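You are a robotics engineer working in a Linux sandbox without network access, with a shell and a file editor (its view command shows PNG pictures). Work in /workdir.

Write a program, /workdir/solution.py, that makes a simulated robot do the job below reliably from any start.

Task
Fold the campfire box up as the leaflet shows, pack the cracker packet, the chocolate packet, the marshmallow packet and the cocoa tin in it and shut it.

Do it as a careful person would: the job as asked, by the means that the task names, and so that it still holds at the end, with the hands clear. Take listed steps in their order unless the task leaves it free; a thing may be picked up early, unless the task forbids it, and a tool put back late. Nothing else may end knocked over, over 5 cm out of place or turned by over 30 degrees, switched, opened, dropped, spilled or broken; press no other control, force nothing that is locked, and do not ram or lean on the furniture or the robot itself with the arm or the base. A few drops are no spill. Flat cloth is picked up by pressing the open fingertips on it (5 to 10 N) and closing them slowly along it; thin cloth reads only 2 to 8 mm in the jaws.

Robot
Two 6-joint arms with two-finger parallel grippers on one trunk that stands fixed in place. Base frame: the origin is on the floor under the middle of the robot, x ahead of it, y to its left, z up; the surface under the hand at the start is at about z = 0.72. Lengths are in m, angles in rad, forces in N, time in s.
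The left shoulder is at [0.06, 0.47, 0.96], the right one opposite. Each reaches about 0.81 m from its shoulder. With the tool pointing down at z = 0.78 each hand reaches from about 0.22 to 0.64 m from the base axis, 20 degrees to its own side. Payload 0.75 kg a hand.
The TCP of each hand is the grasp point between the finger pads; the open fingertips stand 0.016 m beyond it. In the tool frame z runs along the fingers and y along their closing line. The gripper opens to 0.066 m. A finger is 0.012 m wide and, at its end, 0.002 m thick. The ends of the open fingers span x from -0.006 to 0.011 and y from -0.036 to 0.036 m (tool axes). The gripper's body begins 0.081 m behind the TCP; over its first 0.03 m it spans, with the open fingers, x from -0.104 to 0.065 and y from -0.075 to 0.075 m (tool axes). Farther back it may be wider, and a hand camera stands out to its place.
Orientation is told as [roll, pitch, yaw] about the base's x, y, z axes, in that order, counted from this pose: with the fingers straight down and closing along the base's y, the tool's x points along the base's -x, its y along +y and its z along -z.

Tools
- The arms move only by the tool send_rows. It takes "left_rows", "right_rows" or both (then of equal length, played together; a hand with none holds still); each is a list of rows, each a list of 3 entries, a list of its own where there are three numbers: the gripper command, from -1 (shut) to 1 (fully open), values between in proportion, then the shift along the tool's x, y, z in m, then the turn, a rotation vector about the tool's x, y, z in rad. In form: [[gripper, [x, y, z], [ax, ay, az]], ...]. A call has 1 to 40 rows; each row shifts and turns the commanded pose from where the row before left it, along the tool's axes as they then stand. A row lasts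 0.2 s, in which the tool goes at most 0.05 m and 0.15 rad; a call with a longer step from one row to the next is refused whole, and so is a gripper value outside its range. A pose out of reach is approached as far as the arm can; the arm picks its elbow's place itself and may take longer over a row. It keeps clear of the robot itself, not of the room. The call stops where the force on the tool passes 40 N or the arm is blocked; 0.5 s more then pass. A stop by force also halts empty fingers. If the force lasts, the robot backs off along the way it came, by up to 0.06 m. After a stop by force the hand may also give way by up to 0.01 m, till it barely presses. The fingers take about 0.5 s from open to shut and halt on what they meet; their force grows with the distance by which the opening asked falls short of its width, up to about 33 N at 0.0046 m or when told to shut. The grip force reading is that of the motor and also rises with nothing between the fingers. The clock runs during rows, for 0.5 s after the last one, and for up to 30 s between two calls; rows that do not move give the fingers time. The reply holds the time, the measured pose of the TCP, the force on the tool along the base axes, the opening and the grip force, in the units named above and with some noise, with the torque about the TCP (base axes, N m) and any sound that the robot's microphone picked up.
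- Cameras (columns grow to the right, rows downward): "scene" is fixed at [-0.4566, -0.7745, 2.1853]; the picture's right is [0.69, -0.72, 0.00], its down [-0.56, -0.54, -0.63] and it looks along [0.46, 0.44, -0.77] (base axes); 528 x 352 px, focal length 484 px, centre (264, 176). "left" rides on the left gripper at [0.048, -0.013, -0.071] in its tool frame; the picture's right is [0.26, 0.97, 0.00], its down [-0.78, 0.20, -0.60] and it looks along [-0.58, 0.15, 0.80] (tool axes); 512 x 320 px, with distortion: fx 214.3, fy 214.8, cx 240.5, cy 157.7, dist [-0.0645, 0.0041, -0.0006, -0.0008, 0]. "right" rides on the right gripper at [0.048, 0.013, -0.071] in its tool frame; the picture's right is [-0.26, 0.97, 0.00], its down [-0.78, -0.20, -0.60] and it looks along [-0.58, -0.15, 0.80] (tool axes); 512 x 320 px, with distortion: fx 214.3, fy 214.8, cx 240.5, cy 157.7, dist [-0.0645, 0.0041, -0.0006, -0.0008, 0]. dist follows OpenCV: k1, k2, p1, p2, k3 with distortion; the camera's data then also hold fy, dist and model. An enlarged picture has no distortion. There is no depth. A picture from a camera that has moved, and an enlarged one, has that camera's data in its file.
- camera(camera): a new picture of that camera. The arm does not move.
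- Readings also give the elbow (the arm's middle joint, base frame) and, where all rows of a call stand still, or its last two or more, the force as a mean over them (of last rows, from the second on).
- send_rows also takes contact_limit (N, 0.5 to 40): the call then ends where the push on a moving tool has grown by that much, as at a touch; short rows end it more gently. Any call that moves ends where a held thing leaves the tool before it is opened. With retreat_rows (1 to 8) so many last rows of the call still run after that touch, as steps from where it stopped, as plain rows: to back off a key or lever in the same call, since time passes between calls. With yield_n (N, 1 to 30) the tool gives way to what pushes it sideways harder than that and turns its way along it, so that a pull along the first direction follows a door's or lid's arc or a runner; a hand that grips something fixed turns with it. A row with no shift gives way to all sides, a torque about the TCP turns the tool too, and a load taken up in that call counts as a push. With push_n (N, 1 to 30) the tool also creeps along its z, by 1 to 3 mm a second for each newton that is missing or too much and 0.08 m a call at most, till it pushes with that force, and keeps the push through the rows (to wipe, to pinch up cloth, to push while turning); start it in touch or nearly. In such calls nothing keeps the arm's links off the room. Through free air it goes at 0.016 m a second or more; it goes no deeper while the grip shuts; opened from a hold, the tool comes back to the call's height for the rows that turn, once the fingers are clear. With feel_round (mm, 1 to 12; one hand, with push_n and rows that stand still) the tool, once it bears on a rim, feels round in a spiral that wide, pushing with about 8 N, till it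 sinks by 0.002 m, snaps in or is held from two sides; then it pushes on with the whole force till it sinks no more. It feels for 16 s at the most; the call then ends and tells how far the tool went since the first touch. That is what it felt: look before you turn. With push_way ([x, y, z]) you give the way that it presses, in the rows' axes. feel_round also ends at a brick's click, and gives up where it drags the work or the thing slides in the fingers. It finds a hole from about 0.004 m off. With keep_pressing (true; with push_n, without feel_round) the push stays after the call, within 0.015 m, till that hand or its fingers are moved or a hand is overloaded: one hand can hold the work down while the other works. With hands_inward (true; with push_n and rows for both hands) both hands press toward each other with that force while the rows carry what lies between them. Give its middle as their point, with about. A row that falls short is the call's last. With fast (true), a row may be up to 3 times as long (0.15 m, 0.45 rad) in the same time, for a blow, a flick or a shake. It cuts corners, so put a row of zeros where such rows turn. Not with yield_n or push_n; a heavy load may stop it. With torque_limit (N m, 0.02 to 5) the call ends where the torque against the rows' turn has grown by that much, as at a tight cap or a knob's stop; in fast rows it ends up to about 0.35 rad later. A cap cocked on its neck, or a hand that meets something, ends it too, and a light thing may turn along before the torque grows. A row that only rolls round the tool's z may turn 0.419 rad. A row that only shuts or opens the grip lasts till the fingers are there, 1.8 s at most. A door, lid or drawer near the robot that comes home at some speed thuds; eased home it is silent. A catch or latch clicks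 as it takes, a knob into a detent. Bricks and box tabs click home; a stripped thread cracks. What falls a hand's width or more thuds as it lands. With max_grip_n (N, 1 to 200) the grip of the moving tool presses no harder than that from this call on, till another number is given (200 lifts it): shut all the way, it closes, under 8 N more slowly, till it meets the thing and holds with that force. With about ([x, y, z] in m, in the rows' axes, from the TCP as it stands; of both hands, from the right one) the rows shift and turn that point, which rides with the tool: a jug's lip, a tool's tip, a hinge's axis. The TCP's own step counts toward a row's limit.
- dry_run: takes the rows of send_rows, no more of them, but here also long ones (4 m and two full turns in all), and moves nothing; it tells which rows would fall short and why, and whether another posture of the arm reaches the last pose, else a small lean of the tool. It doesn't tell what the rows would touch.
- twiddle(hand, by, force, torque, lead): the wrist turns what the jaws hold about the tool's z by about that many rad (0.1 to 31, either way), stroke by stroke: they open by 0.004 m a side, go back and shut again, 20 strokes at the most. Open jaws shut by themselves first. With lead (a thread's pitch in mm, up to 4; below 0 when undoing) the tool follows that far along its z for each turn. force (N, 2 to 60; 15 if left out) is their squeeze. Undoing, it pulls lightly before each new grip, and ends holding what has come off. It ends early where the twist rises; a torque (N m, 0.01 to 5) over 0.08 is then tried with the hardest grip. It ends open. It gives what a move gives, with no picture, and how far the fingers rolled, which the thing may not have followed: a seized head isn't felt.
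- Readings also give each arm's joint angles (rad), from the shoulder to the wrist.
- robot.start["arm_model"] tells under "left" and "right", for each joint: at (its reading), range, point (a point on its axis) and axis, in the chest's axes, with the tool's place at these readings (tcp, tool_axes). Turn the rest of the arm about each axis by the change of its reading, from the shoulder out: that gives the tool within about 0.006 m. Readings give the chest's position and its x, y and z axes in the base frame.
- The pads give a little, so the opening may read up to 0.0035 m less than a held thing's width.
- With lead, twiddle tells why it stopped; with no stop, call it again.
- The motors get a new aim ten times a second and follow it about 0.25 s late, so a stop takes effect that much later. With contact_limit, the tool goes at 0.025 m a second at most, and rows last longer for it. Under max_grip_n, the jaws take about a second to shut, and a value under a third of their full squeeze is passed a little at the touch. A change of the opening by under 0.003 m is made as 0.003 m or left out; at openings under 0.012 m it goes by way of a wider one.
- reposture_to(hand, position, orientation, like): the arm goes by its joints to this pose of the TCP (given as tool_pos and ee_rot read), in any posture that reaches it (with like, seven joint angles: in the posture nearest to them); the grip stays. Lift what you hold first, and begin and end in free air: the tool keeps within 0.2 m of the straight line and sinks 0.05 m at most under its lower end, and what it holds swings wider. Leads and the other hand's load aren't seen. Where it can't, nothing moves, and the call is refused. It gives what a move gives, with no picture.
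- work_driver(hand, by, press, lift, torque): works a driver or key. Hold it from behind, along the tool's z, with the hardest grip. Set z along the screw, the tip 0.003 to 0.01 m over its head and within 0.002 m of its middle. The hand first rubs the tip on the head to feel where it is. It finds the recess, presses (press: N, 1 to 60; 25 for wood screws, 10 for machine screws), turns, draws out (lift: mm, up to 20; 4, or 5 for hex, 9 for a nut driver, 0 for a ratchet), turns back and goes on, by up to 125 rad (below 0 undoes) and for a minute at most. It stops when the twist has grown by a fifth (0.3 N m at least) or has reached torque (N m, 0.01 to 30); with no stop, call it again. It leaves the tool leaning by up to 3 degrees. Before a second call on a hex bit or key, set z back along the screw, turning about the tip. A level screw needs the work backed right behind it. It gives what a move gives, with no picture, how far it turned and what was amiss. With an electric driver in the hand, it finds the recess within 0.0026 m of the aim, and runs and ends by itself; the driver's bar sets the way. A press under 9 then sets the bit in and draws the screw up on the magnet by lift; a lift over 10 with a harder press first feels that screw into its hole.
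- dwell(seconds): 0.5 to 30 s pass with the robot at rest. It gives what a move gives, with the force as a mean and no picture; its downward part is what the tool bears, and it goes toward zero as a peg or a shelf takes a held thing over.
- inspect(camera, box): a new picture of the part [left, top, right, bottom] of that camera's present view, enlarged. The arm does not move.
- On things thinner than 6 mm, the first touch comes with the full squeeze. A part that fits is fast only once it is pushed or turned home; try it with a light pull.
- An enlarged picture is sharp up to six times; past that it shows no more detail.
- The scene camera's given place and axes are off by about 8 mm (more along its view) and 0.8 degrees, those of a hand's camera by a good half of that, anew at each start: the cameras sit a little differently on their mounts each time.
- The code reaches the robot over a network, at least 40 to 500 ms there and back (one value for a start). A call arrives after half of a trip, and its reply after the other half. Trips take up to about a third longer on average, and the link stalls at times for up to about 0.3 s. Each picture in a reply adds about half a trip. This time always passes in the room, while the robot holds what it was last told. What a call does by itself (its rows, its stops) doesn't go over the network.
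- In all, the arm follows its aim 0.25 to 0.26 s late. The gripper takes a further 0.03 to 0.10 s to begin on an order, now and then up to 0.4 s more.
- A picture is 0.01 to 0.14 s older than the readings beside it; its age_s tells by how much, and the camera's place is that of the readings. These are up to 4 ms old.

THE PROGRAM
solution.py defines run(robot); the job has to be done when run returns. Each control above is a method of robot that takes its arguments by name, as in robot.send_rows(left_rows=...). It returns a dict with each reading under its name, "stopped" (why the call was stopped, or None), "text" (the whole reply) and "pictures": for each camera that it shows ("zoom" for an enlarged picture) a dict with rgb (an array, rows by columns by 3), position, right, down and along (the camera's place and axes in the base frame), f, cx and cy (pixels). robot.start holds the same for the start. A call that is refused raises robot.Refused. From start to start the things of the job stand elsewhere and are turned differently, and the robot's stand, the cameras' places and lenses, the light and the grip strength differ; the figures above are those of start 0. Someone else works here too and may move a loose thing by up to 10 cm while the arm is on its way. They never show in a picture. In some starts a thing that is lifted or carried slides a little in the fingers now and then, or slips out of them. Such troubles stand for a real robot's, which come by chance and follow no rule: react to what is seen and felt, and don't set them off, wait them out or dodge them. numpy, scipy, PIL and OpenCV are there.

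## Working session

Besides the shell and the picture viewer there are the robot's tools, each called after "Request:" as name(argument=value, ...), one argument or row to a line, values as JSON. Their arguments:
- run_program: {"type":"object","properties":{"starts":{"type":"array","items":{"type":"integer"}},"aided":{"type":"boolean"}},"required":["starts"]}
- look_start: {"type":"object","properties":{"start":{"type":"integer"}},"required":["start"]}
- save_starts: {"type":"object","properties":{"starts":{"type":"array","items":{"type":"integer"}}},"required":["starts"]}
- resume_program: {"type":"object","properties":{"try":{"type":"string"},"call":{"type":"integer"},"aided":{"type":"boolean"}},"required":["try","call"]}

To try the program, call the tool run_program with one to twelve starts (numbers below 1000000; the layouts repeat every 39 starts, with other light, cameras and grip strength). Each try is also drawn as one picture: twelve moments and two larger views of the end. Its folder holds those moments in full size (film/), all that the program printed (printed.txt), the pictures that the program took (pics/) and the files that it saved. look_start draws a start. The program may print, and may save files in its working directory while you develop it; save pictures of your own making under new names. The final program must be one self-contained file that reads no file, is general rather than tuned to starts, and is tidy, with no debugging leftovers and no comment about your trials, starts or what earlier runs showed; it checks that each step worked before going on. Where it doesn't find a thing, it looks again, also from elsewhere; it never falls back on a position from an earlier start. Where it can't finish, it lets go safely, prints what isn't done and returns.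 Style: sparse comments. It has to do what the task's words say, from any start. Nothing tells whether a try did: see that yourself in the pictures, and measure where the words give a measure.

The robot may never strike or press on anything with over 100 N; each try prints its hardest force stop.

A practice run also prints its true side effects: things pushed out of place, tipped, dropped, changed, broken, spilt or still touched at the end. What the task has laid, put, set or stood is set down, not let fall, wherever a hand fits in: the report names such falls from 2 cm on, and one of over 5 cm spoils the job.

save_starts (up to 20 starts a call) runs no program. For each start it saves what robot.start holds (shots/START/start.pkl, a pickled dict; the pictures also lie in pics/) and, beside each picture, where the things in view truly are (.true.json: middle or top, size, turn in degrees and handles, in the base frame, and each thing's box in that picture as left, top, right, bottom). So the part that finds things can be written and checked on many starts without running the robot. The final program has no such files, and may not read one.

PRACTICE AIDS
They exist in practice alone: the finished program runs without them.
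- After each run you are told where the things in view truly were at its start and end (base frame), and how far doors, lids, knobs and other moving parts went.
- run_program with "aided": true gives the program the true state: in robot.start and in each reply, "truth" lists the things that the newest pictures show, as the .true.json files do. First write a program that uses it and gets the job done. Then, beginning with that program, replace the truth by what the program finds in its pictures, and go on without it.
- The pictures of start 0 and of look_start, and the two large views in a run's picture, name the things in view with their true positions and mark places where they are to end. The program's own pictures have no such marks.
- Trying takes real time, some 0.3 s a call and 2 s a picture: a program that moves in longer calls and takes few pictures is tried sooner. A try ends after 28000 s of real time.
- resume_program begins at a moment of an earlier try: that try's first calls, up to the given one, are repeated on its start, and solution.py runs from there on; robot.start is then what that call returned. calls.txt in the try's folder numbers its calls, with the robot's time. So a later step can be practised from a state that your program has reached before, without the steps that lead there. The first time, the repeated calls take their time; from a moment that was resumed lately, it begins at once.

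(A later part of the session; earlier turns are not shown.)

```bash
cd /workdir; cat src/g_rig.py src/i_scout.py src/e_world.py
```

```text
class Stopped(Failed):
    pass


class Slipped(Stopped):
    pass


class Rig:
    def __init__(self, robot):
        self.robot, self.world, self.reply = robot, World(), robot.start
        self.arms = {hand: Arm(hand, robot.start, self.world) for hand in HANDS}
        self.gain = {camera: np.ones(3) for camera in (None, *HANDS)}
        self.scene = View(robot.start['pictures']['scene'], self.gain[None])
        self.unsure, self.out, self.clicks = set(self.arms.values()), set(), 0

    def take(self, reply):
        self.reply = reply
        self.clicks += reply['text'].partition('heard:')[2].split('\n')[0].count('click')
        for arm in self.arms.values():
            arm.read(reply)

    def other(self, arm):
        return self.arms[HANDS[arm.name == 'left']]

    def vet(self, paths):
        for k in range(len(next(iter(paths.values()))) - 1, -1, -2):
            poses = [paths[hand][k][:3] if hand in paths else (*arm.pose(), arm.grip) for hand, arm in self.arms.items()]
            if gap(*poses) < 0.003:
                raise Failed('the hands would meet')
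        for hand, path in paths.items():
            q = self.arms[hand].aim
            for p, R, _, _ in path:
                q = self.arms[hand].solve(p, R, q)
                if (q < LOW).any() or (q > HIGH).any():
                    raise Failed(f'the {hand} arm cannot reach that far')

    def go(self, moves, step=0.03, turn=0.09, **options):
        """Plays {arm: waypoints}; a waypoint is (tip, axes, grip, push), where None or nothing keeps the last."""
        paths = {arm.name: arm.path(points, step, turn) for arm, points in moves.items()}
        count = max(map(len, paths.values()))
        paths = {hand: path + path[-1:] * (count - len(path)) for hand, path in paths.items()}
        self.vet(paths)
        for first in range(0, count, 40):
            self.send(moves, {f'{hand}_rows': self.arms[hand].rows(path[first:first + 40]) for hand, path in paths.items()}, options)

    def send(self, arms, rows, options):
        try:
            self.take(self.robot.send_rows(**rows, **options))
            trouble = self.reply['stopped'] or ('out of reach' in self.reply['text'] and 'out of reach')
        except self.robot.Refused as refusal:
            trouble = str(refusal)
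        if trouble:
            for arm in arms:
                arm.sync(arm.q.copy())
            self.unsure |= set(arms)
            if 'held thing' not in trouble:
                raise Stopped(trouble)
            for arm in set(self.arms.values()) - set(arms):
                self.bear_down(arm)
            raise Slipped(trouble)

    def bear_down(self, arm):
        """A hand that holds the box down gives way at the other's stop, so its push is built up again."""
        for _ in range(4):
            if arm.push[2] < -8 and arm.force[2] < 1 - arm.push[2]:
                self.unsure.add(arm)
                self.go({arm: [(arm.pose(arm.aim)[0] - UP * 0.003,)]})

    def grip(self, arm, opening, most=200):
        arm.grip = jaws(opening)
        self.send([arm], {f'{arm.name}_rows': [[arm.grip, [0, 0, 0], [0, 0, 0]]]}, {'max_grip_n': most})

    def trace(self, moves, most=0.012, persist=True, **options):
        """Goes through the poses one by one, leading each arm by as much as its load holds it back."""
        lead = dict.fromkeys(moves, FREE)
        for poses in zip(*moves.values()):
            with suppress(*[Slipped] * persist):
                self.go({arm: [(pose[0] + lead[arm], *pose[1:])] for arm, pose in zip(moves, poses)}, 0.008, **options)
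            for arm, pose in zip(moves, poses):
                lead[arm] = np.clip(lead[arm] + 0.7 * (pose[0] - arm.pose()[0]), -most, most)

    def reset(self, arm):
        """Makes the commanded pose known again; the hand has to be in free air."""
        p, R = arm.kin.fk(arm.q)
        q = arm.q
        with suppress(self.robot.Refused):
            self.take(self.robot.reposture_to(hand=arm.name, position=(p - TIP * R[:, 2]).tolist(),
                                              orientation=Rotation.from_matrix(R @ DOWN_AXES).as_euler('xyz').tolist(),
                                              like=np.insert(q * arm.sign, 2, 0).tolist()))
            arm.way = np.clip(arm.way + (arm.q - q) / 0.002, -1, 1)
            arm.sync(q)
            self.unsure.discard(arm)

    def above(self, arm, p, R, grip, clear):
        p = p + UP * max(0, TABLE + clear - hand_points(p, R, grip)[:, 2].min())
        inward = unit((arm.kin.S - p) * [1, 1, 0])
        options = [p + inward * d for d in (0, 0.02, 0.04, 0.07, 0.1)]
        return max(options, key=lambda o: min(arm.room([(o, R, grip)]), 0.05))

    def travel(self, arm, p, R, grip=None, clear=0.11):
        """Up till the hand clears this height, over by the joints, and down."""
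        grip = arm.grip if grip is None else grip
        self.out.add(arm)
        here, axes = arm.pose(arm.aim)
        points = [(self.above(arm, here, axes, arm.grip, clear), axes, None, FREE)]
        if arm in self.unsure:
            self.go({arm: points})
            self.reset(arm)
        for aside in (0, 0.08, 0.16, None):
            if aside is None:
                raise Failed('no way past the other hand')
            route, via = list(points), self.above(arm, p + (0, aside * arm.side, 0), R, grip, clear)
            a, b = arm.solve(*points[0][:2], arm.aim), arm.solve(via, R)
            for q in np.linspace(a, b, int(np.abs(b - a).max() / 0.07) + 2)[1:]:
                tip, axes = arm.pose(q)
                route.append((tip + UP * max(0, TABLE + clear - hand_points(tip, axes, grip)[:, 2].min()), axes, grip))
            route += [(self.above(arm, p, R, grip, clear), R), (p, R)]
            other = self.other(arm)
            if min(gap(pose, (*other.pose(), other.grip)) for pose in arm.path(route, 0.04, 0.12)[2:]) > 0.008:
                break
        self.go({arm: route}, 0.04, 0.12)
        if np.linalg.norm(arm.pose()[0] - p) > 0.009:
            self.reset(arm)
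            self.go({arm: [(p + UP * 0.01, R), (p, R)]}, 0.01)

    def parking(self, arm):
        """A pose off the work where the arm hides the least of the table from the scene camera."""
        spots = np.mgrid[0.27:0.58:0.05, -0.4:0.41:0.05, TABLE:TABLE + 0.1].reshape(3, -1).T
        rays, options = unit(spots - self.scene.eye), []
        for x, y, z in ((0.32, 0.47, 0.93), (0.3, 0.58, 0.93), (0.45, 0.55, 0.93), (0.52, 0.53, 0.93), (0.07, 0.2, 0.95)):
            p = np.array([x, y * arm.side, z])
            out = unit((p - arm.kin.S) * [1, 1, 0])
            R = frame(out * 0.3 - UP, -out)
            joints = np.vstack([arm.kin.chain(arm.solve(p, R))[2][1:4], p]) - self.scene.eye
            links = np.vstack([np.linspace(a, b, 8) for a, b in zip(joints, joints[1:])])
            hidden = np.linalg.norm(np.cross(links[:, None], rays), axis=2).min(0) < 0.06
            options.append((hidden @ (0.5 - np.abs(spots[:, 1])) + 0.5 * (x < 0.2) + x, p, R))
        return min(options, key=lambda o: o[0])[1:]

    def park(self, arm, clear=0.11):
        self.travel(arm, *self.parking(arm), None, clear)
        self.out.discard(arm)

    def park_all(self):
        for arm in [arm for arm in self.arms.values() if arm in self.out]:
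            self.park(arm)

    def alone(self, arm):
        if self.other(arm) in self.out:
            self.park(self.other(arm))

    def withdraw(self, arm, wider=0, by=0.05):
        p, R = arm.pose()
        self.go({arm: [(p, R, jaws(arm.opening + wider), FREE), (p + unit(UP - 2 * R[:, 2]) * by,)]}, 0.015)

    def look(self, arm):
        picture, mount = self.robot.camera(camera=arm.name)['pictures'][arm.name], self.world.mount
        view = View(picture, self.gain[arm.name], arm.name, arm.q)
        if arm.name not in mount:
            offset, turn, misfit = find_mount(view, *arm.kin.fk(arm.q), arm.opening / 1000)
            if misfit > 0.8:
                return None
            mount[arm.name] = offset, turn
        fingers = hand_shape(round(arm.opening))[0][4:] + (TIP_X, 0, 0)
        view.mask([np.maximum(corners(box), (-1, -1, -0.07)) for box in fingers], mount[arm.name])
        return view

    def overview(self, centre, radius):
        camera = self.world.camera(self.scene)
        uv, r = self.scene.project(centre, camera), radius * self.scene.f / np.linalg.norm(centre - camera[0])
        size = np.array(self.scene.rgb.shape[1::-1])
        box = np.r_[np.clip(uv - r, 0, size - 20), np.clip(uv + r, 20, size)].astype(int).tolist()
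        view = View(self.robot.inspect(camera='scene', box=box)['pictures']['zoom'], self.gain[None])
        cube = corners([[-0.04] * 3, [0.04] * 3])
        for arm in self.arms.values():
            (p, R), joints = arm.pose(), arm.kin.chain(arm.q)[2][1:4]
            view.mask([np.vstack([a + cube, b + cube]) for a, b in zip(joints, joints[1:])]
                      + [corners(box) @ R.T + p for box in hand_shape(round(arm.opening))[0]], self.world.camera(view))
        return view
class Scout(Rig):
    def survey(self):
        world = self.world
        self.out = set(self.arms.values())
        self.locate('box')
        self.balance(self.overview(world.point(0, 75), 0.33))
        self.lidward = 1 if world.way(0, 1)[1] > 0 else -1
        self.lid_arm, self.front_arm = [self.arms[hand] for hand in HANDS[::self.lidward]]
        for arm in self.arms.values():
            self.calibrate(arm)
            self.travel(*self.lookouts(np.array([0.4, 0.45 * arm.side]))[0], clear=0.15)
            view = self.look(arm)
            for name in ITEMS:
                if view and not world[name].any():
                    world.find(view, name)
            self.park(arm)
        world.see(self.overview(world.point(0, 75), 0.33))
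        self.locate('leaflet', *[name for name in ITEMS if not world[name].any()])

    def calibrate(self, arm):
        """Views of the blank from several attitudes tell the errors of the arm and its camera."""
        good = 0
        for yaw, lean, height in ((0, 15, 0.15), (70, 0, 0.11), (-60, 25, 0.11), (0, 0, 0.08), (35, 30, 0.09)):
            options = []
            for y in range(0, 200, 40):
                spot = self.world.point(0, 140 + y if arm is self.lid_arm else -y) + UP * height
                spot[0] = np.clip(spot[0], 0.33, 0.43)
                out = unit((spot - arm.kin.S) * [1, 1, 0])
                for more in (0, 12, -12):
                    pose = spot, tilted(out, lean + more, rz(rad(yaw)) @ -out), 1
                    options.append((y / 4000 + abs(more) / 500, arm, [pose], pose))
            self.travel(arm, *roomiest(options), clear=0.07)
            view = self.look(arm)
            if view and self.world.see(view):
                good += 1
                self.balance(view, 1 / good)
        if good < 3:
            raise Failed(f'the {arm.name} camera does not make out the blank')

    def balance(self, view, weight=1.0):
        """Takes the camera's colour cast from how the flat card shows."""
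        points = np.array([self.world.point(x, y) for x in range(-70, 71, 10) for y in range(-170, 290, 10)])
        rgb = sample(view.rgb, view.project(points, self.world.camera(view)))
        red, blue, _ = hues(rgb[looks_like('box', rgb)])
        if len(red) > 50:
            self.gain[view.hand] *= np.exp(weight * np.array([0.22 - np.median(red), 0, -0.32 - np.median(blue)]))
        print('NOTE gain', view.hand, len(red), self.gain[view.hand].round(2))  # dev

    def lookouts(self, place):
        """Arms and poses for a view from above, those that show this place best first."""
        options = [(arm, np.array([x, y * arm.side, 1.0]), R, 1) for arm in self.arms.values()
                   for x, y, R in ((0.24, 0.4, DOWN_AXES), (0.38, 0.44, DOWN_AXES), (0.54, 0.38, DOWN_AXES),
                                   (0.25, 0.18, ry(0.15) @ DOWN_AXES), (0.44, 0.2, DOWN_AXES))]
        return sorted(options, key=lambda o: np.linalg.norm(o[1][:2] + (0.12, 0) - place[:2]))

    def locate(self, *things):
        """Looks with the scene camera, and for what that doesn't show with the hands' cameras."""
        world = self.world
        self.park_all()
        view = self.overview(np.array([0.4, 0, TABLE]), 0.45 if things == ('box',) else 0.6)
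        missing = [thing for thing in things if not world.find(view, thing)]
        if things == ('box',) and not missing:
            world.see(self.overview(world.point(0, 75), 0.33))
        last = missing[-1] in world.at and world[missing[-1]].any() if missing else False
        for arm, *pose in self.lookouts(world[missing[-1]] if last else np.array([0.5, 0.0])):
            if not missing:
                return
            self.alone(arm)
            self.travel(arm, *pose, clear=0.27)
            view = self.look(arm)
            missing = [thing for thing in missing if view is None or not world.find(view, thing)]
        if set(missing) - {'leaflet'}:
            raise Failed('cannot find the ' + ', '.join(missing))

    def sighted(self, arm, crease=None, angles=(None,), drift=0.003):
        """Looks for the box with the hand's camera, then the scene's; False if it is not where the hand was sent for."""
        world, expected, creases = self.world, self.world['box'], [crease] * (crease is not None)
        for look in (lambda: self.look(arm), lambda: self.overview(world.point(0, 75), 0.36))[arm is None:]:
            view = look()
            for spread, least in ((drift, 0.88), (0.02, 0.85), (0.04, 0.8)):
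                if world.choose(view, 'box', [partial(world.suppose, creases, [a], 6, spread) for a in angles], least):
                    return (np.abs(world['box'] - expected) < (0.015, 0.015, 0.08)).all()
        self.locate('box')
        return False

    def confirm(self, arm):
        if not self.sighted(arm):
            raise Failed('the box has moved')

    def overlook(self, end):
        """A view along the box from above its front (-1) or its back (1)."""
        arm, way = (self.lid_arm, self.front_arm)[end < 0], self.world.way(0, -end)
        poses = [(lean, (self.world.point(0, end * (125 - 2 * lean), 170), tilted(way, lean, -way), -1)) for lean in (0, -10, 10, 20)]
        self.alone(arm)
        self.travel(arm, *roomiest([(abs(lean) / 500, arm, [pose], pose) for lean, pose in poses]), clear=0.12)
        return self.look(arm)

    def vacant(self, view, panel, **angles):
        """Whether no card shows where the panel would be if the creases stood at these angles."""
        world, camera = self.world, self.world.camera(view)
        folds = [rad(angles.get(kind_of(crease), world.angle(crease))) for crease in CREASES]
        solid, p, R = dict(zip(PANELS, pose_panels(world['box'], folds)))[panel]
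        uv = view.project(np.vstack([solid.points * k + solid.points.mean(0) * (1 - k) for k in (0.9, 0.7, 0.4)]) @ R.T + p, camera)
        near = [covered(world.solids('box'), camera[0], view.rays(uv + d, camera)) for d in product((-3, 3), repeat=2)]
        rgb = sample(view.rgb, uv)[~np.any(near, 0)]
        print('NOTE vacant', panel, (rgb.max(1) > 32).sum(), looks_like('table', rgb).sum(), looks_like('box', rgb).sum())  # dev
        return looks_like('box', rgb).sum() <= 0.4 * (rgb.max(1) > 32).sum()

    def obstacles(self, *but, **angles):
        """Points on all that stands up from the table."""
        world = self.world
        folds = [rad(angles.get(crease, world.angle(crease))) for crease in CREASES]
        solids = [*zip(PANELS, pose_panels(world['box'], folds)), *[(name, *world.solids(name)) for name in ITEMS]]
        points = np.vstack([edge_points([solid for name, solid in solids if name not in but]), world.leaflet])
        return points[points[:, 2] > TABLE + 0.012]
class World:
    """A Kalman filter over the errors of arms and cameras, the places of things and the creases' angles."""

    def __init__(self):
        arm = [0.025, 0.007, 0.008, 0.045, 0.045, 0.04, 0.005, 0.003, 0.003, 0.006, 0.006, 0.003]
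        sigmas = {'left': arm, 'right': arm, 'scene': [0.01] * 3 + [0.012] * 3, 'jitter': [0] * 6, 'box': [0] * 3}
        sigmas.update({name: [0] for name in CREASES})
        sigmas.update({name: [0] * 3 for name in ITEMS})
        ends = np.cumsum([len(s) for s in sigmas.values()])
        self.at = {name: np.arange(end - len(s), end) for (name, s), end in zip(sigmas.items(), ends)}
        self.x, self.P = np.zeros(ends[-1]), np.diag(np.concatenate(list(sigmas.values())) ** 2)
        self.kin, self.mount, self.level = {}, {}, {}
        self.table, self.leaflet, self.leaflet_score = np.array([[0.4, 0]] * 2), np.zeros((0, 3)), 0.004

    def __getitem__(self, name):
        return self.x[self.at[name]]

    def guess(self, name, value, sigma):
        i = self.at[name]
        self.x[i], self.P[i], self.P[:, i] = value, 0, 0
        self.blur(name, sigma)

    def blur(self, name, sigma):
        self.P[self.at[name], self.at[name]] += np.square(sigma)

    def sigma(self, name):
        return np.sqrt(self.P[self.at[name], self.at[name]])

    def angle(self, crease):
        return float(np.degrees(self[crease][0]))

    def expect(self, crease, degrees, sigma=5):
        self.guess(crease, rad(degrees), rad(sigma))

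    def suppose(self, creases, angles, sigma, drift=0.0):
        self.blur('box', np.multiply([1, 1, 4], drift))
        for crease, angle in zip(creases, angles):
            self.expect(crease, angle, sigma)

    def point(self, x, y, z=0):
        return np.r_[self['box'][:2], TABLE] + self.way(x, y, z) / 1000

    def way(self, x, y, z=0):
        return rz(self['box'][2]) @ [x, y, z]

    def camera(self, view, x=None):
        x = self.x if x is None else x
        error, jitter = x[self.at[view.hand or 'scene']], x[self.at['jitter']]
        if view.hand is None:
            return view.eye + error[:3], rv(error[3:]) @ view.axes
        p, R = self.kin[view.hand].true(view.q, error)
        Q = R @ rv(error[9:] + jitter[3:])
        offset, turn = self.mount[view.hand]
        return p - TIP_X * R[:, 0] + jitter[:3] + Q @ offset, Q @ turn

    def solids(self, thing, x=None):
        x = self.x if x is None else x
        place = x[self.at[thing]]
        if thing == 'box':
            return pose_panels(place, [x[self.at[name][0]] for name in CREASES])
        return [(ITEMS[thing].solid, np.r_[place[:2], TABLE + self.level.get(thing, 0)], rz(place[2]))]

    def match(self, view, thing):
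        """The state that this view suggests, its covariance, the points matched and their share."""
        self.guess('jitter', 0, [0.0004] * 3 + [0.002] * 3 if view.hand else 0)
        names = [view.hand or 'scene', 'jitter', thing] + (CREASES if thing == 'box' else [])
        i = np.concatenate([self.at[name] for name in names])
        i = i[self.P[i, i] > 1e-12]

        def scene(part):
            x = self.x.copy()
            x[i] = part
            return self.camera(view, x), self.solids(thing, x)

        before = self.P[np.ix_(i, i)]
        screens = [solid for other in ('box', *self.level) if thing not in ('box', other) for solid in self.solids(other)]
        mean, cov, count, share = fit(view, scene, self.x[i], before, card_edges if thing == 'box' else item_edges, screens)
        gain = np.linalg.solve(before + 1e-14 * np.eye(len(i)), self.P[i]).T
        return self.x + gain @ (mean - self.x[i]), self.P - gain @ (before - cov) @ gain.T, count, share

    def choose(self, view, thing, suppositions, least=0.75):
        """Keeps the supposition that the view bears out best, if it bears out any."""
        kept, tries = (self.x, self.P), []
        for suppose in suppositions:
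            self.x, self.P = kept[0].copy(), kept[1].copy()
            suppose()
            tries.append(self.match(view, thing))
        x, P, count, share = max(tries, key=lambda t: t[2] * t[3] ** 2)
        good = count >= 20 and share > least
        self.x, self.P = (x, (P + P.T) / 2) if good else kept
        return good

    def see(self, view, thing='box'):
        return self.choose(view, thing, [lambda: None])

    def follow(self, view, drift, creases=(), states=((),), sigma=6, least=0.8):
        """Finds the box again after it may have slid, with these creases near one of these states."""
        return any(self.choose(view, 'box', [partial(self.suppose, creases, state, sigma, spread) for state in states], least)
                   for spread in (drift, 3 * drift))

    def plan_view(self, view, height=0.0):
        """The picture laid onto a level plane over the table, cell by cell of GRID."""
        camera = self.camera(view)
        cells = np.dstack([GRID, np.full(GRID.shape[:2], TABLE + height)])
        return sample(view.rgb, view.project(cells, camera))

    def find(self, view, thing):
        """Searches the whole table; a thing that lies on the card is taken to be that much higher."""
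        blue = looks_like('table', self.plan_view(view)).astype('u1')
        seen = GRID[cv2.morphologyEx(blue, cv2.MORPH_OPEN, np.ones((7, 7), 'u1')) > 0]
        self.table = np.array([np.vstack([seen, self.table]).min(0), np.vstack([seen, self.table]).max(0)])
        return self.find_box(view) if thing == 'box' else self.find_leaflet(view) if thing == 'leaflet' else self.find_item(view, thing)

    def find_box(self, view):
        sight, angles = np.array([0.4, 0, TABLE]) - self.camera(view)[0], [self[name][0] for name in CREASES]

        def outlines(yaw):
            panels = [solid.outline @ R[:, :2].T + p for solid, p, R in pose_panels(np.array([0, 0, yaw]), angles)]
            return [panel[:, :2] - (panel[:, 2:] - TABLE) * sight[:2] / sight[2] for panel in panels]

        plan = self.plan_view(view)
        found = scan(looks_like('box', plan) * 1.0 - looks_like('table', plan), outlines, range(0, 360, 3), 100)
        best = found[0][1]
        turned = next(place for _, place in found if np.cos(place[2] - best[2]) < 0)
        return self.choose(view, 'box', [lambda p=p, k=k: self.guess('box', p, np.multiply([0.03, 0.03, 0.08], k))
                                         for p, k in ((best, 0.4), (best, 1), (turned, 0.4))])

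    def find_item(self, view, name):
        item, plan = ITEMS[name], self.plan_view(view, ITEMS[name].height)
        within = ((GRID > self.table[0] - 0.02) & (GRID < self.table[1] + 0.02)).all(-1)
        own = cv2.morphologyEx(looks_like(name, plan).astype('u1'), cv2.MORPH_CLOSE, np.ones((3, 3), 'u1')) * within
        ground = (looks_like('table', plan) | looks_like('box', plan)) * (1 - own) * (cv2.blur(own * 1.0, (7, 7)) > 0.1)
        score, place = scan(own - 0.3 * ground, lambda yaw: [item.solid.outline @ rz(yaw)[:2, :2].T],
                            range(0, 1 if item.round else 180, 10), 22)[0]
        top = item.solid.points * (0.8, 0.8, 0) @ rz(place[2]).T + np.r_[place[:2], TABLE + item.height]
        if score < 0.45 * item.length * item.width or sample(view.rgb, view.project(top, self.camera(view))).any(1).mean() < 0.65:
            return False
        self.level[name] = CARD * covered(self.solids('box'), np.r_[place[:2], 1], -UP[None])[0]
        turns, spread = (0, np.pi / 2)[:1 + (0 < item.length - item.width < 0.01)], [0.008, 0.008, 0.2 * (not item.round)]
        return self.choose(view, name, [lambda t=t: self.guess(name, place + (0, 0, t), spread) for t in turns], 0.6)

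    def find_leaflet(self, view):
        """The leaflet leans back from the line where it meets the table."""
        plan, foot = self.plan_view(view), np.array(both([(0.213, 0), (0.213, 0.024)]))[:, ::-1]
        score, place = scan(looks_like('leaflet', plan) * 1.0 - looks_like('table', plan), lambda yaw: [foot @ rz(yaw)[:2, :2].T],
                            range(-26, 27, 2), 64, 0.5, (np.abs(GRID - (0.66, 0)) < (0.15, 0.28)).all(-1))[0]
        if score > self.leaflet_score:
            y, z = np.mgrid[-0.22:0.221:0.02, 0.01:0.275:0.02].reshape(2, -1)
            points = np.vstack([np.c_[0.15 * z, y, z], np.c_[0.7 * z, y, 0 * z]])
            self.leaflet, self.leaflet_score = points @ rz(place[2]).T + np.r_[place[:2], TABLE], score
        return score > 0.008


def scan(evidence, outlines, yaws, size, surround=1.5, where=True):
    """For each yaw, the score and the place where the outlines cover most evidence and have least round them."""
    evidence, found = np.pad(evidence.astype('f4'), size), []
    for yaw in rad(yaws):
        shape = np.zeros((2 * size + 1,) * 2, 'u1')
        for outline in outlines(yaw):
            cv2.fillConvexPoly(shape, np.int32((outline / CELL + size + 0.5)[:, ::-1]), 1)
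        ring = cv2.dilate(shape, np.ones((9, 9), 'u1')) - shape
        score = cv2.matchTemplate(evidence, (shape - surround * ring).astype('f4'), cv2.TM_CCORR) * where
        found.append((score.max() * CELL ** 2, np.r_[GRID[np.unravel_index(score.argmax(), score.shape)], yaw]))
    return sorted(found, key=lambda f: -f[0])


CELL = 0.004
GRID = np.mgrid[0.1:0.92:CELL, -0.72:0.72:CELL].transpose(1, 2, 0)
```

```bash
cd /workdir; diff <(sed -n '/def lay_lid/,/def tuck_flap/p' /tmp/src_bak_81/j_job.py) <(sed -n '/def lay_lid/,/def tuck_flap/p' src/j_job.py); cat dev/st; ls runs | tail -30
```

```text
2,3c2
<         """The heel lays the lid over, till the toe backs the wall behind it."""
<         over = lambda s, lid: s.pose(*profile((50, 90.5), (min(58, 43 / cs(lid)[1]), lid)), -44, 66)
---
>         """The shut tips stand the back wall up; then the toe stays behind it while the heel lays the lid over."""
7,8c6,9
<             path += [s.pose(*profile((50, back), (r, 6)), -44, opening) for back, r, opening in ((73, 105, 25), (79, 80, 50), (86, 58, 66))]
<             return path + [over(s, lid) for lid in (15, 25, 35, 43, 50, 56, 60)]
---
>             path += [s.pose(u, z, -50, opening) for u, z, opening in ((48, 150, 35), (38, 120, 66), (31, 95, 66), (58, 55, 0), (58, 18, 0))]
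>             path += [s.pose(*profile((45, back)), -50, 0, push=np.multiply(cs(back + 90), 3)) for back in (20, 34, 48, 62, 76, 88)]
>             path += [s.pose(4, 49, -44, opening, 1, push=(-3, 0)) for opening in (0, 22, 44, 66)]
>             return path + [s.pose(*profile((50, 90.5), (43 / cs(lid)[1], lid)), -44, 66) for lid in (50, 56, 60)]
10,11c11,12
<         s = self.stance(Stance, 'back', [0], lambda s: sweep(s)[::2] + [over(s, 80)], [self.lid_arm])
<         self.travel(s.arm, *s.pose(255, 40, -44, 0)[:3], 0.15)
---
>         s = self.stance(Stance, 'back', [0], lambda s: sweep(s)[::2] + [s.pose(-45, 62, -44, 66)], [self.lid_arm])
>         self.travel(s.arm, *s.pose(265, 40, -44, 0)[:3], 0.19)
#!/bin/bash
for d in runs/$1_*; do echo -n "${d#runs/}: "; grep -E "NOTE (trouble|GAVE)|CHECKPOINT|Error" $d/out.txt | sed -E 's/CHECKPOINT //; s/NOTE //' | cut -c1-110 | tr '\n' ';'; echo; done
078_start13
079_start13
080_start1
080_start27
080_start3
080_start38
080_start5
080_start6
080_start7
080_start9
081_start1
081_start27
081_start3
081_start38
081_start5
081_start6
081_start7
081_start9
082_start1
082_start12
082_start14
082_start15
082_start16
082_start18
082_start19
082_start20
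082_start27
082_start3
082_start38
082_start9
```

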